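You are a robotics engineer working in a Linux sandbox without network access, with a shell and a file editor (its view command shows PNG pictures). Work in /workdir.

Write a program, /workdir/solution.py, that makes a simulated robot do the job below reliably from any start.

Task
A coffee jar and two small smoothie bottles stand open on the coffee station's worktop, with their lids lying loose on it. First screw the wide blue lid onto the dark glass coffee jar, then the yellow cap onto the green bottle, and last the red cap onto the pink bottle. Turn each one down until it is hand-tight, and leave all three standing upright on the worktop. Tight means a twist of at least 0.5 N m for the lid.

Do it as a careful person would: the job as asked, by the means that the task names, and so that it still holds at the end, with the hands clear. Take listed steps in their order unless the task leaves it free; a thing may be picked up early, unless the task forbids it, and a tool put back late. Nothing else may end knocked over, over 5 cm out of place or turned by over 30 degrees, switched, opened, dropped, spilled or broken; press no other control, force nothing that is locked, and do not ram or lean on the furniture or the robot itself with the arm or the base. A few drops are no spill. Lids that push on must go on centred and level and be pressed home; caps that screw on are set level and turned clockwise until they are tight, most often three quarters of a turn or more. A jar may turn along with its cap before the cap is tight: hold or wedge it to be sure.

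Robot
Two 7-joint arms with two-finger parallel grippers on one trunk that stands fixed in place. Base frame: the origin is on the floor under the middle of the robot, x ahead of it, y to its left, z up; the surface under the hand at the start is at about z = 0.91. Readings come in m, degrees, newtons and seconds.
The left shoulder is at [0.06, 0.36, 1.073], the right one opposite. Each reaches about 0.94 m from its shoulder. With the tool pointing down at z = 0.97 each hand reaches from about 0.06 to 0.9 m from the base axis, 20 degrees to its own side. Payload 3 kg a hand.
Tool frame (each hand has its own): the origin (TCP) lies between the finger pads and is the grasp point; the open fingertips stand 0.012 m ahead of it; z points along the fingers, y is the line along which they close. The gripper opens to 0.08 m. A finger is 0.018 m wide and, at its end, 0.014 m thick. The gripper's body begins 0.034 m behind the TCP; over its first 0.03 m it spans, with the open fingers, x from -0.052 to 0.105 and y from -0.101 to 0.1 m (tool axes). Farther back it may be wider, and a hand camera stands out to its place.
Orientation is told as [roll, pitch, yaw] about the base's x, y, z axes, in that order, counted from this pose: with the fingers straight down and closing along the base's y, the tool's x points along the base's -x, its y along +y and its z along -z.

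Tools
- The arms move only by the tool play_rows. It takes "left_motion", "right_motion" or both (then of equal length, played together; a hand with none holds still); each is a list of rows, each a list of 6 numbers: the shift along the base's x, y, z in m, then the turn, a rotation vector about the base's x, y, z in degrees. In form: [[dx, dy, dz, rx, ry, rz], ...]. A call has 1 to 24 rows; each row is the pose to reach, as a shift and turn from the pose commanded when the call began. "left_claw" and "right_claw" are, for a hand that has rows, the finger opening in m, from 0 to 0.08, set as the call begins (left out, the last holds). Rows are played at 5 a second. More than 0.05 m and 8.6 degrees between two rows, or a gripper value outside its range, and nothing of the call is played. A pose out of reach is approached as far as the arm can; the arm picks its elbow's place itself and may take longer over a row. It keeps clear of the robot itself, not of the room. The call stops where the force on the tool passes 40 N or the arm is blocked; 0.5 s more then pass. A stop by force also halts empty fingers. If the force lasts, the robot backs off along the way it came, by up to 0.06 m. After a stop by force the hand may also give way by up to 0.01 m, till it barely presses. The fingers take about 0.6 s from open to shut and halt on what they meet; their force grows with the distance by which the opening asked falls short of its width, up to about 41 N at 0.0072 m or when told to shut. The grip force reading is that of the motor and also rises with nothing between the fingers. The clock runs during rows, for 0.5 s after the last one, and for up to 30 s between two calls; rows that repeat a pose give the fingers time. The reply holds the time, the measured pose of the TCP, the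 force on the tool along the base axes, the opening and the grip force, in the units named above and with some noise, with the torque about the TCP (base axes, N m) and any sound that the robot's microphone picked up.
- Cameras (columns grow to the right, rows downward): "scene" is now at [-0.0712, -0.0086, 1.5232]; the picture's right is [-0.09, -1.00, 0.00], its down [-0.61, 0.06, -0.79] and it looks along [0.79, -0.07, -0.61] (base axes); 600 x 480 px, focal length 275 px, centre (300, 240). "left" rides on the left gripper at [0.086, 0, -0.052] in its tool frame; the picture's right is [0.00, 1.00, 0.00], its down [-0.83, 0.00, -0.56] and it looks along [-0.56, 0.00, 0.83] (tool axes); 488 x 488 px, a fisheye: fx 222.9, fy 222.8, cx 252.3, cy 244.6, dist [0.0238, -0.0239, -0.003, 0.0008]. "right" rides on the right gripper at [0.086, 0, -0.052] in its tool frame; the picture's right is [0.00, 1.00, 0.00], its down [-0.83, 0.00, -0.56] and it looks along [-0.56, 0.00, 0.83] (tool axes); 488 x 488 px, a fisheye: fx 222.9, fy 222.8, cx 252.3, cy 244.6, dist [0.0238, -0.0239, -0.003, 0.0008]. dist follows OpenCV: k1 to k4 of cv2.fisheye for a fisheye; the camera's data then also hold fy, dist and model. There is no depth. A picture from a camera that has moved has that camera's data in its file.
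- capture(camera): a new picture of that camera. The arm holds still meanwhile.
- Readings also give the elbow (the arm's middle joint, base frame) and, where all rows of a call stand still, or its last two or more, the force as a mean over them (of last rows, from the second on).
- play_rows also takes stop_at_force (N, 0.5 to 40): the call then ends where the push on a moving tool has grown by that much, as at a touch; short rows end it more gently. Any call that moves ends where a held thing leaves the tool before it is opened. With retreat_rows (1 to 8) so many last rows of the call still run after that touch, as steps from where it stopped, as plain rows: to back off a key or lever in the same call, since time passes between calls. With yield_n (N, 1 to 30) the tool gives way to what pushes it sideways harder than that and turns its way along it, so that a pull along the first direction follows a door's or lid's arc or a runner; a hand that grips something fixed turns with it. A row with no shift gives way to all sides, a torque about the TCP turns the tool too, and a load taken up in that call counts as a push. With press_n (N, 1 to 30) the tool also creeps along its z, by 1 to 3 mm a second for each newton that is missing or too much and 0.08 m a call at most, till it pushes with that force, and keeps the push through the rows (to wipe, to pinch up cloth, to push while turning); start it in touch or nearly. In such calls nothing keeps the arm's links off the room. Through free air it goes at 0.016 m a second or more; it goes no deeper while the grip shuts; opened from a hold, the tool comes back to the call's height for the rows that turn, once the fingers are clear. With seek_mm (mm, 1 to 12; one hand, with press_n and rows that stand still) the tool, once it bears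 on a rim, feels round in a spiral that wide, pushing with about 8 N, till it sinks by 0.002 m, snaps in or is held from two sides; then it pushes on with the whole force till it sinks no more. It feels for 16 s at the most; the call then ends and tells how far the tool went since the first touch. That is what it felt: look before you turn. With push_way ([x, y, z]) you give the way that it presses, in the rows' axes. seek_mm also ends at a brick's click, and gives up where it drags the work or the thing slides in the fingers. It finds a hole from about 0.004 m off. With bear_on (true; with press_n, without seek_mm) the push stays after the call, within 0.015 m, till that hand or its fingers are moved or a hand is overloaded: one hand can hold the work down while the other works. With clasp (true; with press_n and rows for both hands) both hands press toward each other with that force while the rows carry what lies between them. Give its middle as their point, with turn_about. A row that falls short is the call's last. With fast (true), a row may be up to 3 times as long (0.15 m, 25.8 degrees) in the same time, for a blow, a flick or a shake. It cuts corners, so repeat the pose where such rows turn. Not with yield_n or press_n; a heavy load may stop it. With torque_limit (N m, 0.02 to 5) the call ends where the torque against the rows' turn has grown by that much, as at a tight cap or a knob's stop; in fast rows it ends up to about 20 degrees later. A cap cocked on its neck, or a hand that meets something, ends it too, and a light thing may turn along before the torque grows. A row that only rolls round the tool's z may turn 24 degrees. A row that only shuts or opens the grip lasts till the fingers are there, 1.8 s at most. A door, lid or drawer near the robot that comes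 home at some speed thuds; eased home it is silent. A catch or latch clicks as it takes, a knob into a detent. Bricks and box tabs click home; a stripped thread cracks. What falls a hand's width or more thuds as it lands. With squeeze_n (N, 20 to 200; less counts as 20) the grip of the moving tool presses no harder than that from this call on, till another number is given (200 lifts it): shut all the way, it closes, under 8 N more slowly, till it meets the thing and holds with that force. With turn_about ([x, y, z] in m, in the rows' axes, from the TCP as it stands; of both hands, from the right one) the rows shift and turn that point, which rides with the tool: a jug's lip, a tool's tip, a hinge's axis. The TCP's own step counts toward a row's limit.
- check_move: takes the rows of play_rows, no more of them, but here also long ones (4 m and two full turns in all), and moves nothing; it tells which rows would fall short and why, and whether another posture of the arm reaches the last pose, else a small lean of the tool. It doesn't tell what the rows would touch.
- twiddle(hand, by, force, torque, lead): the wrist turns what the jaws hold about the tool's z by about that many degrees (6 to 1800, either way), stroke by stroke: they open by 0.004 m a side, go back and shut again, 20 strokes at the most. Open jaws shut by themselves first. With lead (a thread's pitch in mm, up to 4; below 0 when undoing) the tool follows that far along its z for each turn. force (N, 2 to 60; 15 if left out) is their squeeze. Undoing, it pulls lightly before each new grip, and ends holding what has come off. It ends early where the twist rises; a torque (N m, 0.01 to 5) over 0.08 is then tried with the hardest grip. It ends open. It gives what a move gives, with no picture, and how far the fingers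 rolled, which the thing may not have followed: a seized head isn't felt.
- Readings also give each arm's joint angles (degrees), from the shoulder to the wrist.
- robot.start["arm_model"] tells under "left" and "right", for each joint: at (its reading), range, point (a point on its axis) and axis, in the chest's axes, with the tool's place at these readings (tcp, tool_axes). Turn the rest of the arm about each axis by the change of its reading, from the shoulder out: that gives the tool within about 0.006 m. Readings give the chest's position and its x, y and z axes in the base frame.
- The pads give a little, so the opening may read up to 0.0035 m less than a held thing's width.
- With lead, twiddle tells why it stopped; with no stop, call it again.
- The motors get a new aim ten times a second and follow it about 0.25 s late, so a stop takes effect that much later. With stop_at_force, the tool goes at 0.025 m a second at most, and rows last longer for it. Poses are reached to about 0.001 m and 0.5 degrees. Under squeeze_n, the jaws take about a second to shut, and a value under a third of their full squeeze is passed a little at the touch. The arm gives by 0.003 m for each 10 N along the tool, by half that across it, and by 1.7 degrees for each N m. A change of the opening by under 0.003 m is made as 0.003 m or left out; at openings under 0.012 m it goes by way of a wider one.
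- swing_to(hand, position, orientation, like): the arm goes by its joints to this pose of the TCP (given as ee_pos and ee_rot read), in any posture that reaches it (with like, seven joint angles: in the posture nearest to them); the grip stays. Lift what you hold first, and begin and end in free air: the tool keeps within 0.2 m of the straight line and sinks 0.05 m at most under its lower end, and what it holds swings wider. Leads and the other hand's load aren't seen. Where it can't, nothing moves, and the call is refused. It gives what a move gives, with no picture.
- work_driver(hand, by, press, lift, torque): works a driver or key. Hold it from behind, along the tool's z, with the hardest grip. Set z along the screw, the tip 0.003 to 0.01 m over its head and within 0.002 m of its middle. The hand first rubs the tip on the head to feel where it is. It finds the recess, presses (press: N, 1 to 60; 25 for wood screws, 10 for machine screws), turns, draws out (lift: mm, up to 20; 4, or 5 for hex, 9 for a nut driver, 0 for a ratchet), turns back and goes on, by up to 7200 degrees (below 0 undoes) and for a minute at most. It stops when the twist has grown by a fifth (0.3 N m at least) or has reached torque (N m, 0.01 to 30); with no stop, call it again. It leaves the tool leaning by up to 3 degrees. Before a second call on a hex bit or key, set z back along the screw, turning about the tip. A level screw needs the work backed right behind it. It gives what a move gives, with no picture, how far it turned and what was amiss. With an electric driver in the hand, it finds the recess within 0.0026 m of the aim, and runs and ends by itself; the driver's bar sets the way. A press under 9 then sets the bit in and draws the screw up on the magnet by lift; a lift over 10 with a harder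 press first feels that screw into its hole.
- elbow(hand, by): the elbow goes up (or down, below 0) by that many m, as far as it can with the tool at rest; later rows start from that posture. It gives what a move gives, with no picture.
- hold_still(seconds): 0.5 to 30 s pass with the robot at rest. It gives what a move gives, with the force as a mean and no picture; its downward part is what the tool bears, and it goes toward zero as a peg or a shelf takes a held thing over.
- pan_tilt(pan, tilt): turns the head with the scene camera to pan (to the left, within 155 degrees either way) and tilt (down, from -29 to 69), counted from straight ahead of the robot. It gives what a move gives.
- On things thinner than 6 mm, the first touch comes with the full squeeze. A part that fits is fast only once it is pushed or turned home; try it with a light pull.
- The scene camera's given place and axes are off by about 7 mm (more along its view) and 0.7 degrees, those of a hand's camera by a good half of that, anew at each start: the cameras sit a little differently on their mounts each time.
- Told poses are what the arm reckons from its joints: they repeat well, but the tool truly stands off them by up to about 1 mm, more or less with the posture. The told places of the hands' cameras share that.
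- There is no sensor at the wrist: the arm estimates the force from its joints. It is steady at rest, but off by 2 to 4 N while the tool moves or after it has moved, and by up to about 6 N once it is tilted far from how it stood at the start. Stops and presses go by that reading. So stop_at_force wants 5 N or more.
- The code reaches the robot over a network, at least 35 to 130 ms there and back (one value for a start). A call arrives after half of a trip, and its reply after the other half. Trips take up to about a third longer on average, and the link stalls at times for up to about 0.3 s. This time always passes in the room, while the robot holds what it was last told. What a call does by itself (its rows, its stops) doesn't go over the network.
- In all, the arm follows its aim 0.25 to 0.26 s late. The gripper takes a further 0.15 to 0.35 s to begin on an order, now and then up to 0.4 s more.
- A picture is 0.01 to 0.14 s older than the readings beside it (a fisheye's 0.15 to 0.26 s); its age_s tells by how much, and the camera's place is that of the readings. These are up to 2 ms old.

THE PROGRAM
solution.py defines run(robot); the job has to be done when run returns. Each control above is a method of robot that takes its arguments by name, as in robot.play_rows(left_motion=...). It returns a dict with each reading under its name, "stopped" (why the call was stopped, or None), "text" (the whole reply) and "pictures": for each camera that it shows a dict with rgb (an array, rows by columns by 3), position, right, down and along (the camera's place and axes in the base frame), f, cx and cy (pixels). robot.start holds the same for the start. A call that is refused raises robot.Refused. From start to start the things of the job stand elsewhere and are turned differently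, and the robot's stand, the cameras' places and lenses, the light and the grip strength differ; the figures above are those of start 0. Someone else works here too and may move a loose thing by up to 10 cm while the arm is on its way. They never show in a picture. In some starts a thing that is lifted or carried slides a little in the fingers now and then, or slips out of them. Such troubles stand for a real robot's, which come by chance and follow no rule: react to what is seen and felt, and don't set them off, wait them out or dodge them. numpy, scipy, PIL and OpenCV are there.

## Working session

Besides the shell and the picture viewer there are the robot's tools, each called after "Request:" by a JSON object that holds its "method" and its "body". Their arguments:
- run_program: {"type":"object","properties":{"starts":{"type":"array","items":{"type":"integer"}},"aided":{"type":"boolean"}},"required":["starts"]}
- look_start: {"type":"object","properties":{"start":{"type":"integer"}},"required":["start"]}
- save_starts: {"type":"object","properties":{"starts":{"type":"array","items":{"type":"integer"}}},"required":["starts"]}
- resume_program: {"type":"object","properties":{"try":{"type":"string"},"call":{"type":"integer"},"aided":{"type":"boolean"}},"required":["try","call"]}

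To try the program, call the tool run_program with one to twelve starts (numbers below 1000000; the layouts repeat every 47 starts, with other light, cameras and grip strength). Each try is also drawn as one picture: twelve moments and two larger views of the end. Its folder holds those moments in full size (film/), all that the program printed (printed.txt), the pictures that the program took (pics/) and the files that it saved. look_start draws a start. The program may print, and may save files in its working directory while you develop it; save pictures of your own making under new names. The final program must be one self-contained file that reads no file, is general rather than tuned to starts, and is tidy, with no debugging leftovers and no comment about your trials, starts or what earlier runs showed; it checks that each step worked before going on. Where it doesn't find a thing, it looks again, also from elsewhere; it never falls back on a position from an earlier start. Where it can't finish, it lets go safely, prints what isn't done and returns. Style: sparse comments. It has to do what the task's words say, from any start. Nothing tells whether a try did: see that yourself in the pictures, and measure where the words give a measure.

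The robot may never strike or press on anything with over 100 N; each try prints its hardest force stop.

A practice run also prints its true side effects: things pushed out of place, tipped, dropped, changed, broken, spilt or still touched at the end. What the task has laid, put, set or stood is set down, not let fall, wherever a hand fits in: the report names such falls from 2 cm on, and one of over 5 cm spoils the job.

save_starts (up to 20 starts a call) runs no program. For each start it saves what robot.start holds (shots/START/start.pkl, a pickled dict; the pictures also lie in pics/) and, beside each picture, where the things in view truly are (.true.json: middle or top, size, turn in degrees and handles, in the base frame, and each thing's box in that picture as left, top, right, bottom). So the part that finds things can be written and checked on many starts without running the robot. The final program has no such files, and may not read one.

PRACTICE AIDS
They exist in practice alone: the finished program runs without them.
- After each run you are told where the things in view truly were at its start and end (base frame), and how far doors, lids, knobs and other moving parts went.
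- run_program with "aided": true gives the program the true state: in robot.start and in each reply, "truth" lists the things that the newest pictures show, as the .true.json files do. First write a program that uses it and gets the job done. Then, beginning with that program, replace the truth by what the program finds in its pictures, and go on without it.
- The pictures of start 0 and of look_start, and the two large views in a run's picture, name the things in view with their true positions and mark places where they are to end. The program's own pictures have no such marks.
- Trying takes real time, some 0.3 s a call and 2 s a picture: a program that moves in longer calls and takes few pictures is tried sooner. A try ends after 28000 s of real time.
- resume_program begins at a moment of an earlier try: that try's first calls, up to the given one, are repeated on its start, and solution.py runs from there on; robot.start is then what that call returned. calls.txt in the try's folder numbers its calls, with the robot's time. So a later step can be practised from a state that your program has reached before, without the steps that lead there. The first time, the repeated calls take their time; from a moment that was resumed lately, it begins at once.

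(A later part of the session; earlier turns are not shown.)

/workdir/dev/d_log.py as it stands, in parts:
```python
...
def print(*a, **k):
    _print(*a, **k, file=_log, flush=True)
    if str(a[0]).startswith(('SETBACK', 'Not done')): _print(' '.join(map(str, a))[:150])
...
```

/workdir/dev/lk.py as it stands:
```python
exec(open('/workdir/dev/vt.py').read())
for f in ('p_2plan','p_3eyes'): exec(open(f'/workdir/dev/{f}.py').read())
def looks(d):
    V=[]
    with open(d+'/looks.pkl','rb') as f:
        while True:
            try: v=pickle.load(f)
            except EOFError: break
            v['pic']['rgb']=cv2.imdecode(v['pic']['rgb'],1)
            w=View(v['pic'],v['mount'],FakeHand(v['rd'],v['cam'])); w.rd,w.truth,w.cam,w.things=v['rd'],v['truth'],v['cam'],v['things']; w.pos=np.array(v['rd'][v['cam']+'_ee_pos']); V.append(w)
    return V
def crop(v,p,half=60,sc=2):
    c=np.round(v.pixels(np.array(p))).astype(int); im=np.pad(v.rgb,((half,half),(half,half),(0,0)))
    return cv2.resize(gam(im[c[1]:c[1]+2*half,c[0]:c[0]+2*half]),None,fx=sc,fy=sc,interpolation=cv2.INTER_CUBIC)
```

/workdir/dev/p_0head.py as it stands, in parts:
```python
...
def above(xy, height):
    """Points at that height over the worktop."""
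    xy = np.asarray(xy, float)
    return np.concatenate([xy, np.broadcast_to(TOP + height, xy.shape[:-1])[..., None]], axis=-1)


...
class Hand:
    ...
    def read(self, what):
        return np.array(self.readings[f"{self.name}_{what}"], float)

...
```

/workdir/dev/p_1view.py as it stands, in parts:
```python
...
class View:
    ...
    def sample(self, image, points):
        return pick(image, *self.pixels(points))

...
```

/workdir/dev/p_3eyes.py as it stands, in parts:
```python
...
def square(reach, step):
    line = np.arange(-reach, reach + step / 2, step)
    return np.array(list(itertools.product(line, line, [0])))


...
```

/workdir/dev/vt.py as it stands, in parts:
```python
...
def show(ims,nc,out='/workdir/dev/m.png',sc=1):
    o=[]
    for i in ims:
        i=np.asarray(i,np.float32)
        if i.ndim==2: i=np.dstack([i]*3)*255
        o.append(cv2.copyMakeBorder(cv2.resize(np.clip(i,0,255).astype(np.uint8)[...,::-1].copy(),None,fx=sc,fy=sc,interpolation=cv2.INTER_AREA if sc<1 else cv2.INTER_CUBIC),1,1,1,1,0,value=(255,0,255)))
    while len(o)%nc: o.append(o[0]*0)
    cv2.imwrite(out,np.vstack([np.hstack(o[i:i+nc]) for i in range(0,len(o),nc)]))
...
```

```bash
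cd /workdir; grep -v "^[0-9]*:" runs/026_start25/log.txt | sed 's/^[-0-9. ]* \([0-9]* [lr] ... carried\)/\1/' | cut -c1-200 | awk 'NR<75 || /red|SETB/' | head -110
```

```text
     eyes 9 pin [732 204] 0.64 second 0.17
     eyes 9 gre [620 52] 0.65 second 0.13
     eyes 9 cof [808 -128] 0.61 second 0.19
     eyes 9 blu [640 -168] 0.83 second 0.11
     eyes 9 yel [628 -40] 0.86 second 0.07
     eyes 9 red [628 148] 0.72 second 0.01
   plan coffee jar 290 ('green bottle', array([0.748, 0.08]))
     eyes 10 gre [620.4 50.1] sight [0.4 0.8] 0.42 0.0 0.0 
  90 l gre took p[620.8 50.9 1055.7] F[-1.4 -0.1 0.7] w34.7/37 s[-0.8 0.1 -71.7] y28 t0
113 l gre carried p[747.7 80 1056] F[0.2 -1.7 0.6] w61.6/0 s[-0.7 0 -72] y29 t0
   plan coffee jar 125 None
     eyes 11 cof [801.7 -127.3] sight [0.7 0.4] 0.21 0.01 0.0 
 136 r cof took p[802.6 -127.1 1061.5] F[1.2 -0.9 -0.4] w59.7/37 c[0.4 -0.9 -69.5] y57 t0
168 r cof carried p[623.9 36.2 1061.5] F[-0.6 -1.3 -0.9] w79.6/0 c[1.1 -0.2 -70.5] y57 t0
   plan coffee jar -7 None
     eyes 12 cof [624 36] sight [0 1.5] 0.35 0.01 0.0 
 184 r cof pinpoint [623.2 37.5] p[623.9 36.2 1119] F[0.8 -0.1 -1.4] w79.6/0 c[1.1 -0.2 -128] y57 t0
     eyes 16 blu [638.9 -168.4] sight [0.4 -0.8] 0.98 0.0 0.03 
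     eyes 17 blu [639.3 -169.2] sight [1.1 1.1] 0.84 0.0 0.1 
 207 r blu took p[640.2 -167.6 928.2] F[-0.4 -0.8 0.7] w65.1/22 l[0.8 -0.4 -5.2] y90 t0
     eyes 18 cof [623.2 37.5] sight [0 0] 0.34 0.01 0.0 
 212 r blu over p[622.8 37.4 1118.9] F[1.1 -1.8 -0.3] w65.1/21 c[2.2 -1.4 -127.9] y57 t0 l[0.2 -0.4 -4.9] y122 t0
 221 r cof hop [-0.1 0.3] -0.4 p[623.1 37.8 1090.8] F[2.5 -1.7 0.6] w65.1/22 
 228 r cof hop [1.1 -1.2] -19.4 p[624.3 36.3 1071.8] F[0.2 -1.6 1.6] w65.1/22 
 230 r cof laid p[624.3 36.3 1071.8] F[0.3 -0.8 1.5] w80.0/0 c[0.7 -0.3 -80.8] y57 t0 l[0.7 -0.3 -5.8] y122 t0
     eyes 19 cof [623.2 37.5] sight [4.8 -3.7] 0.43 0.01 0.0 
 258 l cof holds p[614.9 36.5 972.7] F[-2.2 -0.8 1.8] w73.7/37 c[10.1 0.5 19.3] y57 t0 l[10.1 0.5 94.3] y122 t0
 342 r blu tight 285 p[623.6 36.9 1068.8] F[0.7 -2.5 -2.2] w80.0/0 c[3.4 0.1 -77.8] y50 t0 l[3.4 0.1 -5.8] y-156 t0
     eyes 20 cof [623.2 37.5] sight [2.3 -4.9] 0.42 0.01 0.0 
   plan green bottle 298 ('coffee jar', array([0.772, -0.12]))
     eyes 21 cof [623.2 37.5] sight [-1.2 -1.5] 0.62 0.02 0.0 
 385 r cof took p[621.7 35.7 1068.4] F[-0.5 -0.3 -0.8] w64.4/37 c[4.3 -0.7 -76.4] y51 t0 l[4.3 -0.7 -4.4] y-155 t0
416 r cof carried p[771.6 -120 1069.2] F[-1.4 -0.9 -0.6] w80.0/0 c[2.4 0 -78.2] y52 t0 l[2.4 0 -6.2] y-153 t0
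   plan green bottle 50 None
     eyes 22 gre [748 80] sight [-0.8 0] 0.42 0.0 0.0 
 439 l gre took p[747.3 79.3 1056.3] F[-1.6 -0.9 0.3] w34.7/37 s[-0.3 0.7 -72.3] y29 t0
465 l gre carried p[624.1 79.9 1055.5] F[-1.8 -0.7 0.4] w61.6/0 s[-1.1 1.1 -71.5] y29 t0
   plan green bottle 12 None
     eyes 23 gre [624 80] sight [-0.8 1.1] 0.42 0.0 0.0 
 481 l gre pinpoint [624.7 80.7] p[623.6 79.8 1118.7] F[0.6 -0.1 -0.6] w80.0/0 s[-0.6 1.2 -134.7] y29 t0
     eyes 27 yel [629.5 -39.6] sight [-0.4 -0.8] 0.99 0.0 0.03 
     eyes 28 yel [629.1 -40.4] sight [0.4 -0.4] 1.0 0.0 0.05 
 509 l yel took p[629.1 -40.9 923.8] F[-1.2 -0.3 -0.7] w39.8/21 l[0.9 0.9 -5.8] y90 t0
     eyes 29 gre [624.7 80.7] sight [-0.4 0.7] 0.43 0.01 0.0 
 514 l yel over p[625 80.6 1119.3] F[-0.9 -1.1 -2.5] w39.8/22 s[-2 0.4 -135.3] y29 t0 l[1 0.4 -6.3] y30 t1
 524 l gre hop [-0 0.5] -0.1 p[624.7 81.2 1071.7] F[0.5 0.4 -1.1] w39.8/22 
 531 l gre hop [1.4 -0.5] -0.3 p[626.1 80.2 1071.5] F[-1.1 -0.9 -0.5] w39.8/22 
 537 l gre hop [-0.8 -0.9] -0.2 p[623.9 79.8 1071.6] F[-1.7 -0.5 0.7] w39.8/22 
 542 l gre hop [-1.1 0.4] -0.3 p[623.6 81.1 1071.5] F[-1.4 -0.1 -1.6] w39.8/22 
 548 l gre hop [0.1 -0.3] -0.4 p[624.8 80.4 1071.4] F[-1.5 -1.4 0.1] w39.8/22 
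 554 l gre hop [0.8 1] -0.1 p[625.5 81.7 1071.7] F[-1.2 -1.2 -1.5] w39.8/22 
 560 l gre hop [0.6 -2] -0.3 p[625.3 78.7 1071.5] F[-1 -0.2 -1] w39.8/22 
 566 l gre hop [-1.8 -0.7] -0.2 p[622.9 80 1071.6] F[0.8 -1 -0.6] w39.8/22 
 571 l gre hop [2.7 0.4] 0.0 p[627.4 81.1 1071.8] F[0.5 -0.8 1.2] w39.8/22 
 577 l gre hop [-0.9 1.6] -0.1 p[623.8 82.3 1071.7] F[-0.4 -1.1 -0.7] w39.8/22 
 583 l gre hop [-2.2 0.7] -0.5 p[622.5 81.4 1071.3] F[-0.7 -1.3 -2.7] w39.8/22 
 589 l gre hop [2.1 0.7] -0.2 p[626.8 81.4 1071.6] F[0.1 -0.8 -0.7] w39.8/22 
 594 l gre hop [-0.1 2.1] -0.2 p[624.6 82.8 1071.6] F[-1.1 -2.1 -0.8] w39.8/22 
 600 l gre hop [2.3 -1.1] -0.2 p[627 79.6 1071.6] F[-1.8 -1.8 -1.1] w39.8/21 
 604 l gre hop [-0.6 -1.9] 0.1 p[624.1 78.8 1071.9] F[-0.5 -1.2 -0.3] w39.8/21 
 610 l gre hop [0.3 -1.4] -0.3 p[625 79.3 1071.5] F[-0.1 -0.2 -0.7] w39.8/22 
 616 l gre hop [1.9 1.2] -0.1 p[626.6 81.9 1071.7] F[-0.7 -0.2 -0.6] w39.8/22 
 623 l gre hop [-3.2 -0.5] -8.3 p[621.5 80.2 1063.5] F[-0.6 -0.9 0] w39.8/22 
 625 l gre laid p[621.5 80.2 1063.5] F[-0.2 -1 -0.5] w67.9/0 s[0.5 0.8 -79.5] y29 t0 l[0.5 0.8 -6.5] y30 t0
     eyes 30 gre [624.7 80.7] sight [-4.5 0] 0.33 0.02 0.0 
 653 r gre holds p[623 80.8 971.6] F[-3.7 -3.5 -2.3] w53.8/37 s[-2 -0.8 12.4] y29 t0 l[-2 -0.8 85.4] y30 t0
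 740 l yel tight 267 p[623.7 79 1057.8] F[-0.4 0.4 -2.3] w67.9/0 s[-1.7 1 -73.8] y29 t0 l[-1.7 1 -3.8] y125 t0
     eyes 31 gre [624.7 80.7] sight [-7.5 -0.7] 0.33 0.02 0.0 
   plan pink bottle 199 ('green bottle', array([0.72, -0.22]))
     eyes 32 gre [624.7 80.7] sight [-4.5 0.4] 0.57 0.0 0.0 
 783 r gre took p[620.4 80.7 1058.8] F[1.6 -1.8 -2.2] w39.4/37 s[0.6 -0.7 -74.8] y29 t0 l[0.6 -0.7 -4.8] y125 t0
789 r gre carried DRAG None p[615.8 36.2 1064.8] F[-1 1 -0.8] w39.4/37 s[1.2 -1.2 -74.8] y28 t1 l[1.2 -0.2 -4.8] y125 t1
794 r gre carried p[615.7 44 1057.8] F[0.7 -0.5 -1.6] w67.5/0 s[0.3 -1 -73.8] y28 t0 l[0.3 -1 -3.8] y125 t0
   plan pink bottle 49 None
     eyes 38 red [630.6 149.9] sight [0.4 -0.4] 0.11 0.0 0.08 
     eyes 39 red [630.6 149.9] sight [0.4 -1.5] 0.04 0.0 0.05 
SETBACK the red cap is not where it was
     eyes 49 red [628 148] 0.67 second 0.04
     eyes 54 red [630.6 149.5] sight [0.4 0] 0.12 0.0 0.09 
     eyes 55 red [630.6 149.5] sight [0.4 -0.4] 0.05 0.0 0.04 
SETBACK the red cap is not where it was
     eyes 65 red [628 148] 0.73 second 0.01
     eyes 70 red [629.9 149.5] sight [1.5 -0.8] 0.09 0.0 0.07 
     eyes 71 red [629.9 149.5] sight [1.1 0] 0.05 0.0 0.05 
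SETBACK the red cap is not where it was
     eyes 81 red [628 148] 0.7 second 0.00
     eyes 86 red [630.2 149.9] sight [1.1 -0.8] 0.08 0.0 0.1 
     eyes 87 red [630.2 149.9] sight [1.1 -1.1] 0.05 0.0 0.04 
SETBACK the red cap is not where it was
     eyes 97 red [628 152] 0.68 second 0.00
     eyes 102 red [630.2 150.1] sight [0.8 -1.1] 0.07 0.0 0.08 
     eyes 103 red [630.2 150.1] sight [0.4 -1.1] 0.04 0.0 0.03 
SETBACK the red cap is not where it was
     eyes 113 red [628 148] 0.73 second 0.02
     eyes 118 red [630.2 149.9] sight [1.2 -0.4] 0.1 0.0 0.09 
     eyes 119 red [630.2 149.9] sight [1.1 -1.1] 0.05 0.0 0.05 
SETBACK the red cap is not where it was
     eyes 129 red [628 152] 0.7 second 0.02
     eyes 134 red [630.2 150.5] sight [1.1 -1.5] 0.09 0.0 0.08 
     eyes 135 red [630.2 150.5] sight [0.4 -1.9] 0.04 0.0 0.04 
SETBACK the red cap is not where it was
     eyes 145 red [628 152] 0.68 second 0.01
     eyes 150 red [629.9 150.1] sight [1.1 -1.5] 0.08 0.0 0.08 
     eyes 151 red [629.9 150.1] sight [1.5 -1.5] 0.06 0.0 0.04 
SETBACK the red cap is not where it was
Not done: the red cap on the pink bottle
```

```bash
cd /workdir; for s in 9 1 3; do echo == $s; grep -v "^[0-9]*:\|eyes\|pinpoint\|laid\|took" runs/026_start$s/log.txt | sed 's/^[-0-9. ]* \([0-9]* [lr] ... carried\)/\1/' | cut -c1-150; done; grep -n -i "stop" runs/026_start9/calls.txt | grep -v stop_at | head
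```

```text
== 9
   plan coffee jar 155 None
90 r cof carried DRAG None p[783.5 -112.2 1072.3] F[1.5 -1.3 0.3] w59.4/27 c[5.5 0.2 -80.3] y91 t0
95 r cof carried p[790.1 -110.5 1072.9] F[-0.5 -1.1 -0.7] w79.9/0 c[-1.1 -1.5 -81.9] y91 t0
   plan coffee jar 155 None
145 r cof carried p[572.2 -15.9 1061.3] F[0.4 -3.3 -1.6] w79.6/0 c[0.8 -0.1 -70.3] y91 t0
   plan coffee jar 40 None
 193 r blu over p[574.6 -14.9 1118.9] F[2.7 -1.2 -2] w65.3/6 c[-1.6 -1.1 -127.9] y91 t0 l[0.4 -0.1 -4.9] y120 t1
 203 r cof hop [0.4 0.5] -0.1 p[574.9 -14.4 1090.6] F[-0.6 0 -2.2] w65.3/5 
 212 r cof hop [-1.2 -0.6] -19.7 p[573.3 -15.5 1071] F[3.3 -1.7 -0.4] w65.5/6 
 240 l cof holds p[566.4 -15.5 971.9] F[2.8 0.7 0] w74.3/28 c[6.6 0.5 19.1] y91 t0 l[6.6 0.5 94.1] y120 t0
 326 r blu tight 279 p[574.6 -14.4 1068.4] F[0.3 -2.6 -0.7] w79.9/0 c[-2.6 -0.6 -76.4] y90 t0 l[-2.6 -0.6 -4.4] y-152 t0
   plan green bottle 268 ('coffee jar', array([0.7, -0.084]))
389 r cof carried p[700 -83.3 1068.7] F[2.5 -1.2 0.2] w79.9/0 c[2 0.3 -77.7] y88 t0 l[2 0.3 -5.7] y-153 t0
   plan green bottle 54 None
439 l gre carried p[576.1 207.5 1059.4] F[1.3 -1.1 -0.3] w61.7/0 s[-1.1 0.5 -75.4] y-15 t0
   plan green bottle 19 None
 485 l yel over p[575.2 207.8 1119.2] F[0.8 -1.3 0.8] w39.4/21 s[-0.2 0.2 -135.2] y-15 t0 l[-0.2 0.2 -9.2] y100 t0
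 494 l gre hop [0.1 0.3] -5.9 p[575.7 208.7 1065.9] F[0.9 -1.3 0.8] w39.4/21 
 524 r gre holds p[573.8 208.8 973] F[-1.5 -2.3 -3.3] w52.4/28 s[2.2 0.2 11] y-15 t0 l[2.2 0.2 84] y100 t0
 609 l yel tight 282 p[575.1 208.6 1056.9] F[2.6 -0.2 0.5] w67.3/0 s[0.9 -0.6 -72.9] y-15 t0 l[0.9 -0.6 -2.9] y-170 t0
   plan pink bottle 62 None
681 l pin carried p[572 -56.7 1058.5] F[1.2 1.3 0.4] w61.7/0 s[0 0.7 -74.5] y-15 t0
   plan pink bottle 19 None
 734 r red over p[572.8 -56.2 1118.5] F[0.1 -2.9 0.5] w40.0/22 s[-0.8 0.2 -134.5] y-15 t0 l[-0.8 0.2 -6.5] y15 t0
 745 r pin hop [-0 -0.2] -8.6 p[572.8 -55.5 1063.5] F[1.8 -1.6 1.4] w40.0/22 
 769 l pin holds p[570.9 -55.8 971.7] F[0.2 1.1 0.5] w52.4/28 s[1.1 -0.2 12.3] y-15 t0 l[1.1 -0.2 85.3] y15 t0
 847 r red tight 273 p[573 -55.9 1057.8] F[2 -0.5 -0.2] w67.3/0 s[-1 0.9 -73.8] y-15 t0 l[-1 0.9 -3.8] y110 t0
== 1
   plan coffee jar 484 ('pink bottle', array([0.796, 0.092]))
105 l pin carried p[795.2 92.1 1055.3] F[-0.8 -1 0.1] w61.9/0 s[-2.2 0.9 -71.3] y15 t0
   plan coffee jar 323 ('green bottle', array([0.764, 0.012]))
140 l gre carried p[765.1 11.5 1056.3] F[0.3 -0.2 -1.2] w61.9/0 s[-0.1 -0.5 -72.3] y-136 t0
   plan coffee jar 102 None
198 r cof carried p[675.9 -63.5 1062.3] F[-1.2 0.1 -1.3] w80.1/0 c[-0.9 -1.5 -71.3] y28 t0
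   plan coffee jar 35 None
 241 r blu over p[676.8 -65.3 1118.8] F[0.1 2.1 -0.6] w65.5/19 c[-1.8 0.3 -127.8] y28 t0 l[-1.8 0.3 -4.8] y120 t0
 247 r cof hop [0.4 0.1] -0.1 p[676.8 -65.1 1090.9] F[1.4 4 -0.4] w65.5/19 
 254 r cof hop [-0.6 -0] -0.3 p[675.8 -65.2 1090.7] F[-0.3 2.4 0.8] w65.5/19 
 259 r cof hop [-0.2 -1.1] -0.3 p[676.2 -66.3 1090.7] F[-1.4 3.2 -0.2] w65.5/18 
 268 r cof hop [0.8 -0.7] -19.6 p[677.2 -65.9 1071.4] F[0.1 2.1 0.8] w65.3/17 
 296 l cof holds p[668.7 -65 971.6] F[1.5 -0.7 -0.3] w74.3/32 c[7.3 0 19.4] y28 t0 l[7.3 0 95.4] y121 t0
 370 r blu tight 276 p[676.3 -64.4 1069.4] F[-0.8 1.5 -0.2] w79.7/0 c[0.7 -0.6 -77.4] y27 t0 l[0.7 -0.6 -6.4] y-150 t0
   plan green bottle 262 ('coffee jar', array([0.804, -0.256]))
443 r cof carried p[803.9 -255.5 1069.4] F[0.1 2.2 -1.6] w80.1/0 c[2.1 0.5 -78.4] y25 t0 l[2.1 0.5 -6.4] y-153 t0
   plan green bottle 73 None
480 l gre carried p[680.6 -24.3 1054.9] F[-0.6 -1.7 0.9] w61.9/0 s[-0.6 1.3 -70.9] y-136 t0
   plan green bottle 42 None
 530 r yel over p[681.5 -23.3 1118.8] F[-0.9 2.6 -0.7] w39.4/17 s[-1.5 0.3 -134.8] y-136 t0 l[0.5 0.3 -8.8] y26 t0
 540 r gre hop [-0.1 -0] 2.3 p[682.2 -23.2 1074.5] F[-1.7 1.3 0.2] w39.4/18 
 546 r gre hop [0.3 -0] -0.2 p[682.6 -23.2 1074.3] F[0.8 -0.1 1] w39.4/18 
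 550 r gre hop [-1.1 -0] -0.4 p[681.2 -23.2 1074.1] F[-0.5 2.3 0.4] w39.4/18 
 556 r gre hop [1.3 0.2] -0.3 p[683.6 -23 1074.2] F[-0.9 2 -1.5] w39.4/17 
 560 r gre hop [-0.3 -1.4] -0.1 p[682 -24.6 1074.4] F[-1 1 -0.3] w39.4/17 
 565 r gre hop [0.2 1.2] -0.2 p[682.5 -22 1074.3] F[-1.4 1.2 0.4] w39.4/18 
 570 r gre hop [0.7 -0.9] -0.2 p[683 -24.1 1074.3] F[-0.6 0.9 -0.7] w39.4/17 
 574 r gre hop [-0.5 0.5] -0.3 p[681.8 -22.7 1074.2] F[-0.4 0.4 -2.4] w39.4/18 
 581 r gre hop [-2.3 -1.5] -8.6 p[680 -24.7 1065.9] F[-1.1 1.6 -2] w39.4/18 
 607 l gre holds p[679.9 -23.2 972.1] F[0.9 -2.2 0.7] w52.0/31 s[0.1 0.2 11.9] y-136 t0 l[0.1 0.2 84.9] y26 t0
 671 r yel tight 270 p[682.3 -23.3 1056.5] F[0.7 0.2 -1] w67.8/0 s[-1.3 0.3 -72.5] y-135 t0 l[-1.3 0.3 -2.5] y119 t0
   plan pink bottle 225 ('green bottle', array([0.784, -0.16]))
735 r gre carried p[783.9 -160.3 1058.5] F[1.3 0 -0.5] w67.8/0 s[-0.9 -1.7 -74.5] y-135 t0 l[-0.9 -1.7 -4.5] y118 t0
   plan pink bottle 47 None
786 l pin carried p[692.1 -99.9 1055.2] F[-0.4 -2.2 0.4] w61.9/0 s[-3.1 -1.1 -71.2] y14 t0
   plan pink bottle 7 None
 838 r red over p[690.7 -100.4 1119.2] F[0 3.2 -1.7] w40.1/21 s[-1.7 -0.6 -135.2] y14 t0 l[-0.7 0.4 -6.2] y90 t0
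 847 r pin hop [-0.4 -0.3] -0.2 p[690.1 -101 1071.4] F[-0.5 1.9 -3.1] w39.9/20 
 854 r pin hop [1.2 -0.1] -8.2 p[691.7 -100.8 1063.4] F[0.7 3.3 -2.5] w39.9/20 
 882 l pin holds p[688.5 -100.8 972.4] F[0.8 -2.3 1.5] w51.9/32 s[2.5 0.8 11.6] y14 t0 l[2.5 0.8 84.6] y96 t0
 952 r red tight 270 p[690.6 -100.6 1056.9] F[-0.2 1.3 -0.5] w67.3/0 s[0.4 0.6 -72.9] y14 t0 l[0.4 0.6 -2.9] y-170 t0
== 3
   plan coffee jar 261 ('green bottle', array([0.688, 0.048]))
102 l gre carried p[688 47.8 1056.5] F[-0.8 -0.1 0.2] w62.1/0 s[1 -1.8 -72.5] y-34 t0
   plan coffee jar 86 None
150 r cof carried p[576.5 -12.6 1062.2] F[0.2 -1.9 -0.8] w79.6/0 c[-1.5 -0.4 -71.2] y79 t0
   plan coffee jar 47 None
 196 r blu over p[574.2 -12.2 1119.2] F[-0.4 1.1 -0.8] w65.1/20 c[0.8 -0.8 -128.2] y79 t0 l[-1.2 0.2 -6.2] y120 t1
 206 r cof hop [-0 0.1] 0.3 p[574.9 -11.9 1091.7] F[0.1 1.3 -0.9] w65.1/20 
 211 r cof hop [1.6 0.2] 0.2 p[576.5 -11.8 1091.6] F[-0.5 0.1 -1.3] w65.1/20 
 217 r cof hop [-1.3 0.2] 0.0 p[573.6 -11.8 1091.4] F[0.8 0.5 -1.5] w65.1/19 
 225 r cof hop [0.5 -1.3] -19.1 p[575.4 -13.3 1072.3] F[-0.4 -0.5 -1.8] w65.1/19 
 251 l cof holds p[566.4 -12.7 972.1] F[-4.9 -3.4 -2.6] w72.5/32 c[8.6 -0.3 19.9] y79 t0 l[8.6 -0.3 94.9] y120 t0
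 328 r blu tight 282 p[574.8 -12.1 1068.2] F[0.2 0 -1] w80.0/0 c[0.2 -0.9 -76.2] y76 t0 l[0.2 -0.9 -4.2] y-153 t0
   plan green bottle 194 ('coffee jar', array([0.7, -0.076]))
370 r cof carried DRAG None p[587.6 -8.4 1076.8] F[-1.6 -1.2 1.3] w63.8/34 c[-2.6 -0.6 -84.8] y75 t0 l[-2.6 0.4 -12.8] y-153 t0
375 r cof carried p[575.3 -11.5 1077.7] F[-2.2 -1.8 -2.5] w79.8/0 c[3.7 0.5 -85.7] y75 t0 l[3.7 0.5 -13.7] y-153 t0
   plan green bottle 194 ('coffee jar', array([0.7, -0.076]))
411 r cof carried p[700.7 -76 1068] F[0 -0.5 -0.8] w80.0/0 c[0.3 1 -77] y76 t0 l[0.3 1 -5] y-153 t0
   plan green bottle 32 None
455 l gre carried p[576.3 196.1 1054.6] F[0.1 0.7 -0.3] w62.1/0 s[-0.3 -2.1 -70.6] y-33 t0
   plan green bottle -4 None
 501 l yel over p[575.4 194 1118.8] F[-0.6 0.5 -0.2] w40.1/20 s[0.6 0 -134.8] y-33 t0 l[-0.4 -1 -5.8] y90 t0
 509 l gre hop [0.5 0.3] -8.5 p[576.5 194.8 1062.8] F[-0.5 0.2 -0.6] w40.1/20 
 534 r gre holds p[574 194.3 971.9] F[4 0.7 -0.5] w53.7/32 s[2 0.7 12.1] y-33 t0 l[2 0.7 85.1] y91 t0
 606 l yel tight 270 p[575.7 195.4 1057.7] F[-0.1 0 0.2] w67.7/0 s[0.3 -0.4 -73.7] y-33 t0 l[0.3 -0.4 -3.7] y-177 t0
   plan pink bottle 75 None
672 l pin carried p[572.1 -51.6 1059.2] F[-0.2 -0.8 -0.4] w61.7/0 s[-1.1 -1.4 -75.2] y75 t0
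   plan pink bottle 37 None
 724 r red over p[572.6 -50.7 1119.8] F[0.8 -1.9 -0.8] w39.6/20 s[-1.6 -2.3 -135.8] y75 t0 l[-1.6 -0.3 -6.8] y0 t0
 734 r pin hop [0.4 -0.2] 0.0 p[572.8 -51.4 1071.9] F[0.4 -1.2 -0.6] w39.6/20 
 741 r pin hop [-0.5 0.2] 0.0 p[571.9 -51 1071.9] F[2.2 0.3 0.8] w39.6/20 
 746 r pin hop [0.6 1] 0.0 p[573 -50.2 1071.9] F[0.1 -0.2 -1.2] w39.6/20 
 750 r pin hop [-0.4 -0.3] 0.0 p[572 -51.5 1071.9] F[-0.6 -0.9 -0.8] w39.6/20 
 755 r pin hop [2.2 -0.4] -0.1 p[574.6 -51.6 1071.8] F[-0.3 0.2 -0.5] w39.6/20 
 761 r pin hop [-1.5 0.2] 0.1 p[570.9 -51 1072] F[-0.5 0.5 1] w39.6/20 
 766 r pin hop [1.1 -0.7] -0.5 p[573.5 -51.9 1071.4] F[-0.5 -1.6 -2.1] w39.6/19 
 772 r pin hop [-0.2 -1.2] -0.4 p[572.2 -52.4 1071.5] F[-1 -0.7 0.3] w39.6/20 
 777 r pin hop [-0.8 0.8] 0.1 p[571.6 -50.4 1072] F[-0.7 -0.4 -0.2] w39.6/20 
 783 r pin hop [-1.9 -1.5] -0.2 p[570.5 -52.7 1071.7] F[-0.6 -0.7 -0.1] w39.6/19 
 788 r pin hop [1.7 0.3] -0.1 p[574.1 -50.9 1071.8] F[0.5 -1.3 0.8] w39.6/20 
 794 r pin hop [-0.2 2.2] -0.1 p[572.2 -49 1071.8] F[-0.2 -1 0] w39.6/19 
 801 r pin hop [1.2 -2.7] -8.5 p[573.6 -53.9 1063.4] F[0.1 0.3 0.9] w39.6/19 
 831 l pin holds p[570.8 -51.1 972.2] F[-4.1 -2.8 -2.9] w52.2/32 s[2.2 -0.9 11.8] y75 t0 l[2.2 -0.9 84.8] y0 t0
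 902 r red tight 264 p[572.3 -51.9 1057.2] F[-0.7 -1.4 -0.7] w67.7/0 s[0.7 -0.1 -73.2] y75 t0 l[-0.3 -0.1 -3.2] y98 t0
```

```bash
cd /workdir; head -5 runs/026_start9/calls.txt | cut -c1-200; grep -n -i "force" runs/026_start9/calls.txt | grep -v "stop_at_force" | head -5 | cut -c1-250; cat runs/026_start9/printed.txt | head; cat dev/vt.py; cat > /tmp/a.py <<'E'
exec(open('/workdir/dev/lk.py').read())
V=looks('/workdir/runs/026_start25')
ims=[]
for i in (38,39,0,1,5,6):
    v=V[i]; p=[0.63,0.15,0.925]
    ims.append(crop(v,p,50,3))
    pts=above(np.array([0.63,0.15])+square(0.012,0.003)[None,:,:2],0.015)
    c=np.median(v.sample(v.rgb,pts)[0],axis=0); print(i,v.cam,c,cv2.cvtColor(np.float32(c+2)[None,None],cv2.COLOR_RGB2HSV)[0,0])
cv2.imwrite('/workdir/dev/m.png',np.hstack(ims[:4])[...,::-1])
cv2.imwrite('/workdir/dev/m2.png',np.hstack([V[38].rgb,V[5].rgb])[...,::-1])
E
python /tmp/a.py
```

```text
1 2.8 s play_rows
2 5.7 s play_rows
3 8.3 s play_rows
4 9.4 s hold_still
5 9.6 s capture
import sys,pickle,time,glob
exec(open('/workdir/dev/p_0head.py').read()); exec(open('/workdir/dev/p_1view.py').read())
np.set_printoptions(precision=4,suppress=True,linewidth=200)
class FakeHand(Hand):
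    def __init__(s,rd,name): s.readings,s.name,s.side,s.claw=rd,name,SIDE[name],rd.get('claw',OPEN)
def loadrun(d,cal=True):
    import os
    D=pickle.load(open(d+'/views.pkl','rb'))
    mounts={'left':np.zeros(6),'right':np.zeros(6)}
    V=[]
    for v in D['views']:
        w=View(v['pic'],mounts[v['cam']],FakeHand(v['rd'],v['cam'])); w.tag=v['tag']; w.truth=v['truth']; w.rd=v['rd']; w.cam=v['cam']; V.append(w)
    if cal:
        if os.path.exists(d+'/mounts.npy'): mounts['left'][:],mounts['right'][:]=np.load(d+'/mounts.npy')
        else:
            calibrate([v for v in V if v.tag in('start','survey')],list(mounts.values())); np.save(d+'/mounts.npy',list(mounts.values()))
    T={tuple(t['centre']):t for v in V for t in v.truth if t['name'] in('lid','coffee jar','smoothie bottle')}.values()
    by=lambda f: sorted([np.array(t['centre'][:2]) for t in T if f(t)],key=lambda c:c[1])
    b=by(lambda t:t['name']=='smoothie bottle'); l=by(lambda t:t['name']=='lid')
    D['true']={'coffee jar':by(lambda t:t['name']=='coffee jar')[0],'blue lid':l[0],'green bottle':b[0],'yellow cap':l[1],'pink bottle':b[1],'red cap':l[2]}
    return D,mounts,V
RUNS=sorted(glob.glob('/workdir/runs/010_*'))
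def show(ims,nc,out='/workdir/dev/m.png',sc=1):
    o=[]
    for i in ims:
        i=np.asarray(i,np.float32)
        if i.ndim==2: i=np.dstack([i]*3)*255
        o.append(cv2.copyMakeBorder(cv2.resize(np.clip(i,0,255).astype(np.uint8)[...,::-1].copy(),None,fx=sc,fy=sc,interpolation=cv2.INTER_AREA if sc<1 else cv2.INTER_CUBIC),1,1,1,1,0,value=(255,0,255)))
    while len(o)%nc: o.append(o[0]*0)
    cv2.imwrite(out,np.vstack([np.hstack(o[i:i+nc]) for i in range(0,len(o),nc)]))
gam=lambda rgb:255*(np.clip(rgb,0,255)/255)**0.7
top=lambda m:m[::-1,::-1]
38 left [130.6475  58.2109  58.5156] [359.7476   0.5461 132.6475]
39 left [136.1641  62.5537  63.5156] [359.2159   0.5328 138.1641]
0 left [117.9219  27.8906  25.3125] [  1.6703   0.7722 119.9219]
1 left [165.6797 108.8877 112.4102] [356.2786   0.3387 167.6797]
5 right [73.4922 81.0547 24.6562] [68.0454  0.6791 83.0547]
6 right [85.6016 37.0664 20.7578] [15.0904  0.7402 87.6016][ WARN:0@3.203] global loadsave.cpp:1063 imwrite_ Unsupported depth image for selected encoder is fallbacked to CV_8U.
```

```bash
cd /workdir; cat > /tmp/a.py <<'E'
exec(open('/workdir/dev/lk.py').read())
V=looks('/workdir/runs/026_start25')
ims=[crop(V[i],[0.63,0.15,0.925],80,2) for i in (38,39,0,1,2,3,4,5)]
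show(ims,4)
E
python /tmp/a.py
```

```text
(no output)
```

View /workdir/dev/m.png

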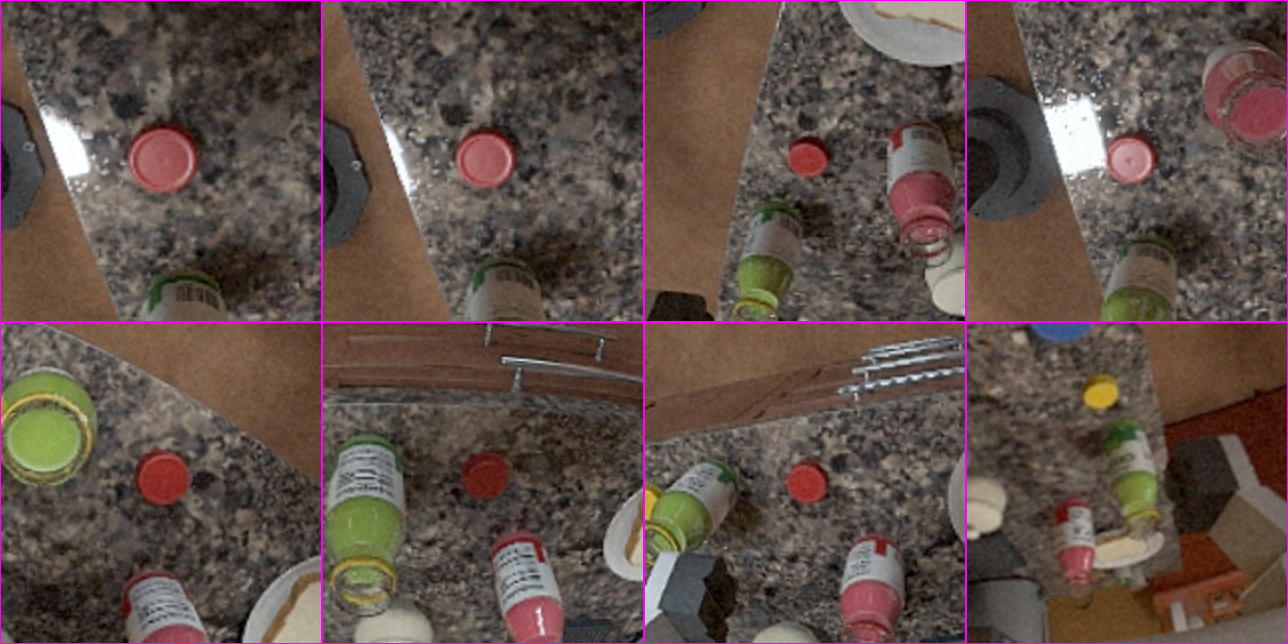

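```bash
cd /workdir; sed -n 7,32p runs/026_start9/log.txt | cut -c1-200; awk '{t=$2; if (NR>1) printf "%s:%s(%.1f) ", $1, substr($4,1,4), t-p; p=t}' runs/026_start9/calls.txt | cut -c1-2600
```

```text
   plan coffee jar 155 None
     eyes 10 cof [792.9 -111] sight [-2.2 0] 0.16 0.06 0.0 
  88 r cof took p[790.7 -111.1 1062.6] F[1.3 -0.6 -2.4] w59.6/28 c[2.3 0.1 -70.6] y91 t0
2.6   90 r cof carried DRAG None p[783.5 -112.2 1072.3] F[1.5 -1.3 0.3] w59.4/27 c[5.5 0.2 -80.3] y91 t0
  95 r cof carried p[790.1 -110.5 1072.9] F[-0.5 -1.1 -0.7] w79.9/0 c[-1.1 -1.5 -81.9] y91 t0
   plan coffee jar 155 None
     eyes 11 cof [790.7 -111.1] sight [-2.2 -0.4] 0.16 0.06 0.0 
 110 r cof took p[788.1 -112.3 1061.9] F[0.3 -1.3 -1.7] w59.6/28 c[0.9 0.3 -69.9] y91 t0
-6.8 -5.2 -6.0 -3.7 -6.8 -4.8 -3.2 -5.7 -5.0 -6.0 -8.7 -4.8 -4.5 -5.0 -5.8 -5.8 -4.5 -5.2 -5.2 -4.0 -3.8 -5.3 -6.9 -4.7 -5.8 -4.8 -3.8 -6.3  145 r cof carried p[572.2 -15.9 1061.3] F[0.4 -3.3 -1.6] w7
   plan coffee jar 40 None
     eyes 12 cof [572 -16] sight [1.4 1.9] 0.36 0.01 0.0 
 161 r cof pinpoint [574.5 -14.9] p[571.6 -16.5 1119.2] F[4 -0.9 -2.4] w79.6/0 c[1.4 0.5 -128.2] y91 t0
     eyes 16 blu [589.5 -219] sight [-0.4 0.4] 0.98 0.0 0.02 
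     eyes 17 blu [589.1 -218.6] sight [1.1 0] 0.85 0.0 0.06 
 188 r blu took p[591.1 -218.3 927.7] F[0.1 -2 1.4] w65.3/6 l[-0.1 0.3 -4.7] y90 t0
     eyes 18 cof [574.5 -14.9] sight [-1.4 0.4] 0.4 0.0 0.0 
 193 r blu over p[574.6 -14.9 1118.9] F[2.7 -1.2 -2] w65.3/6 c[-1.6 -1.1 -127.9] y91 t0 l[0.4 -0.1 -4.9] y120 t1
 203 r cof hop [0.4 0.5] -0.1 p[574.9 -14.4 1090.6] F[-0.6 0 -2.2] w65.3/5 
 212 r cof hop [-1.2 -0.6] -19.7 p[573.3 -15.5 1071] F[3.3 -1.7 -0.4] w65.5/6 
 214 r cof laid p[573.3 -15.5 1070.9] F[4.2 -1.3 -0.8] w79.6/0 c[-0.3 -0.5 -79.9] y91 t0 l[-0.3 -0.5 -4.9] y120 t0
     eyes 19 cof [574.5 -14.9] sight [-3.4 -2.3] 0.4 0.01 0.0 
 240 l cof holds p[566.4 -15.5 971.9] F[2.8 0.7 0] w74.3/28 c[6.6 0.5 19.1] y91 t0 l[6.6 0.5 94.1] y120 t0
9:0.07 18:0.08 27:0.09 36:0.08 45:0.09 54:-0.02 63:0.09 72:0.09 81:0.00 90:0.06  269 r blu stroke drop 0.02 p[573.6 -15.6 1070] F[1.3 -2.4 -0.8] w79.9/0 
99:0.09 108:0.05 117:0.06 126:0.07 135:0.10 144:0.10 153:0.07 162:0.05 171:0.07 180:0.08  290 r blu stroke drop 0.09 p[573.9 -15.8 1070.2] F[1.5 -1.2 -2.1] w79.9/0 
189:-0.05 198:0.06 207:0.04 216:0.10 225:0.14 234:0.06 243:0.15 252:0.27 255:0.30 258:0.44 261:0.64 264:0.73 267:0.82  314 r blu stroke drop 0.56 p[574.3 -16 1068.4] F[0.3 -0.3 -2.1] w79.9/0 
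276:0.63 279:1.02  326 r blu stroke drop 1.22 p[574.6 -14.4 1068.4] F[0.3 -2.6 -0.7] w79.9/0 
2:play(2.9) 3:play(2.6) 4:hold(1.1) 5:capt(0.2) 6:play(1.5) 7:hold(1.1) 8:capt(0.1) 9:play(4.1) 10:hold(1.1) 11:capt(0.1) 12:play(1.8) 13:hold(1.1) 14:capt(0.1) 15:play(1.8) 16:hold(1.1) 17:capt(0.1) 18:play(1.7) 19:play(2.6) 20:hold(1.2) 21:capt(0.1) 22:play(1.6) 23:hold(1.2) 24:capt(0.1) 25:play(4.2) 26:hold(1.1) 27:capt(0.1) 28:play(2.4) 29:hold(1.1) 30:capt(0.2) 31:play(1.7) 32:hold(1.1) 33:capt(0.2) 34:play(2.4) 35:play(29.8) 36:hold(1.1) 37:capt(0.2) 38:play(3.2) 39:play(1.8) 40:play(0.9) 41:play(0.8) 42:play(0.8) 43:play(0.8) 44:play(1.9) 45:capt(0.1) 46:play(0.8) 47:play(1.3) 48:capt(0.1) 49:play(1.3) 50:play(1.5) 51:play(2.0) 52:capt(0.2) 53:play(2.9) 54:hold(1.1) 55:capt(0.2) 56:play(3.4) 57:play(1.8) 58:play(0.8) 59:play(0.9) 60:play(0.8) 61:play(0.8) 62:play(1.9) 63:capt(0.1) 64:play(0.8) 65:play(0.8) 66:play(1.1) 67:play(1.0) 68:play(1.0) 69:play(1.1) 70:play(1.0) 71:play(1.1) 72:play(1.2) 73:play(1.2) 74:play(1.3) 75:play(1.2) 76:play(1.0) 77:play(1.1) 78:play(1.0) 79:play(1.0) 80:play(1.0) 81:play(1.3) 82:play(1.2) 83:play(1.2) 84:play(1.3) 85:play(1.2) 86:play(1.4) 87:play(1.0) 88:play(1.3) 89:play(1.0) 90:play(1.0) 91:play(1.1) 92:play(1.0) 93:play(1.4) 94:play(1.9) 95:capt(0.1) 96:play(3.7) 97:hold(1.2) 98:capt(0.1) 99:play(1.8) 100:hold(1.1) 101:capt(0.1) 102:play(2.9) 103:hold(1.1) 104:capt(0.1) 105:play(3.0) 106:hold(1.1) 107:capt(0.2) 108:capt(0.5) 109:play(3.2) 110:play(2.9) 111:hold(1.1) 112:capt(0.1) 113:play(4.4) 114:play(3.6) 115:hold(1.1) 116:capt(0.1) 117:play(2.5) 118:play(1.8) 119:play(0.9) 120:play(0.8) 121:play(0.9) 122:play(0.8) 123:play(1.2) 124:capt(0.1) 125:play(3.9) 126:hold(1.1) 127:capt(0.1) 128:capt(1.0) 129:play(1.5) 130:play(0.8) 131:play(0.8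) 132:play(0.8) 133:play(0.9) 134:play(0.8) 135:play(3.5) 136:play(0.8) 137:play(0.8) 138:play(0.8) 139:play(0.9) 140:play(0.8) 141:play(5.3) 142:play(1.8) 143:capt(0.2) 144:play(4.6) 145:swin(3.0) 146:play(1.4) 147:hold(1.1) 148:capt(0.2) 149:play(2.1) 150:play(2.9) 151:play(0.8) 152:play(0.8) 153:play(0.8) 154:play(0.9) 155:play(3.6) 156:play(0.8) 157:play(2.3) 158:capt(0.1) 159:play(4.4) 160:play(1.8) 161:play(2.1) 162:play(0.8) 163:play(0.8) 164:play(0.9) 165:play(0.8) 166:play(0.8) 167:play(0.9) 168:play(0.8) 169:play(0.8) 170:play(1.9) 171:play(0.8) 172:play(1.0) 173:play(1.0) 174:play(1.1) 175:play(1.0) 176:play(1.0) 177:play(1.1) 178:play(1.0) 179:play(1.0) 180:play(1.1) 181:play(1.0) 182:play(1.8) 183:play(3.1) 184:play(0.8) 185:play(0.8) 186:play(0.9) 187:play(1.8) 188:play(0.9) 189:play(1.0) 190:play(1.0) 191:play(1.0) 192:play(1.1) 193:play(1.0) 194:play(1.1) 195
```

```bash
cd /workdir; ls runs/*/looks.pkl | tr '\n' ' '; cat dev/x4.py | head -40; grep -h "eyes.*second" runs/026_start25/log.txt | sed -n 7,22p
```

```text
runs/023_start17/looks.pkl runs/023_start30/looks.pkl runs/023_start9/looks.pkl runs/024_start17/looks.pkl runs/024_start30/looks.pkl runs/024_start8/looks.pkl runs/025_start1/looks.pkl runs/025_start17/looks.pkl runs/025_start25/looks.pkl runs/025_start30/looks.pkl runs/025_start9/looks.pkl runs/026_start1/looks.pkl runs/026_start17/looks.pkl runs/026_start25/looks.pkl runs/026_start3/looks.pkl runs/026_start30/looks.pkl runs/026_start9/looks.pkl 

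def run(robot):
    job = Job(robot); L, R = job.hands
    for h in job.hands: job.park(h)
    def truth(hand, near, tall):
        T = [t for t in robot.capture(camera=hand.name)['truth'] if t['name'] in KINDS and (t['size'][2] > .1) == tall]
        return np.array(min(T, key=lambda t: norm(t['centre'][:2] - np.array(near)))['centre'])
    job.eyes.confirm = lambda hand, thing: (job.eyes.look(hand), truth(hand, thing.xy, thing.height > .1)[:2])[1]
    jar, green, pink = job.vessels
    lid = min((t['centre'] for t in robot.start['truth'] + robot.capture(camera='scene')['truth'] if t['name'] == 'lid' and t['size'][0] > .05), key=lambda c: c[1])
    job.eyes.edge = edge = lid[0] - .075; dy = lid[1] + .22
    jar.cap.xy, green.cap.xy, pink.cap.xy = np.array(lid[:2]), np.array([edge + .065, dy - .09]), np.array([edge + .065, dy + .1])
    mode = {(515, 50): 'jar', (565, -50): 'flip'}.get((round(edge * 1000), round(dy * 1000)), 'bottle'); _print(mode)
    if mode == 'flip':
        for cap, hand in ((pink.cap, L), (jar.cap, R)):
            home = np.array([edge + .065, -0.02 if cap is jar.cap else 0.05])
            for k in range(2):
                job.take(hand, cap, TOOL_DOWN)
                job.turn_over(hand, cap); hand = job.other(hand); cap.xy = home
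                job.travel(hand, cap.xy, TOOL_DOWN); hand.feel(above(cap.xy, cap.shape.grip - .002), TOOL_DOWN); hand.grip(wide(cap.shape)); job.T('x down', hand, cap)
                if k == 0:
                    for yaw in (0, -60 * hand.side, 45 * hand.side):
                        hand.go(above(cap.xy, .06), hand.rot); hand.go(above(cap.xy, .21), hand.rot); hand.go(above(cap.xy, .21), downward(yaw)); job.eyes.look(hand)
                    hand.go(above(cap.xy, .21), TOOL_DOWN)
            if cap is pink.cap:
                job.take(hand, cap, TOOL_DOWN); job.travel(hand, [edge + .065, 0.13], TOOL_DOWN); hand.feel(above([edge + .065, 0.13], .012)); hand.grip(.07)
        return
    if mode == 'jar': v, hand = jar, R; v.xy = np.array([0.681, -0.106])
    else: v, hand = green, R; v.xy = np.array([0.648, 0.003])
    cap = v.cap
    job.take(hand, cap, TOOL_DOWN); height = hand.pos[2] - TOP; rim = v.height + height
    job.travel(hand, v.xy, TOOL_DOWN)
    for k, d in enumerate((1.5, 2, 2.5, 3, 3, 4, 4, 5, 6)):
        off = truth(hand, v.xy, False)[:2] - hand.pos[:2]
        v.xy = truth(hand, v.xy, True)[:2]; xy = v.xy - off + d / 1000 * unit(70 * k)
        hand.go(above(xy, rim + .006), TOOL_DOWN); hand.settle(above(xy, rim + .006), TOOL_DOWN)
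        hand.feel(above(xy, rim - v.kind.sink - .004), TOOL_DOWN, step=.002, force=6); job.T('x touch %.1f d=%.1f' % (1000 * (hand.pos[2] - TOP - rim), d), hand, v)
        hand.grip(wide(cap.shape)); job.T('x laid', hand, v)
        h = job.height_of(hand, v); job.T('x probe %.1f' % (1000 * h), hand, v)
     eyes 49 pin [628 -84] 0.53 second 0.12
     eyes 49 gre [616 44] 0.76 second 0.12
     eyes 49 cof [768 -120] 0.66 second 0.14
     eyes 49 red [628 148] 0.67 second 0.04
     eyes 65 pin [628 -88] 0.59 second 0.11
     eyes 65 gre [612 40] 0.77 second 0.21
     eyes 65 cof [768 -120] 0.72 second 0.23
     eyes 65 red [628 148] 0.73 second 0.01
     eyes 81 pin [628 -84] 0.57 second 0.14
     eyes 81 gre [616 44] 0.79 second 0.11
     eyes 81 cof [768 -120] 0.62 second 0.18
     eyes 81 red [628 148] 0.7 second 0.00
     eyes 97 pin [628 -84] 0.53 second 0.11
     eyes 97 gre [616 44] 0.78 second 0.14
     eyes 97 cof [768 -120] 0.63 second 0.14
     eyes 97 red [628 152] 0.68 second 0.00
```

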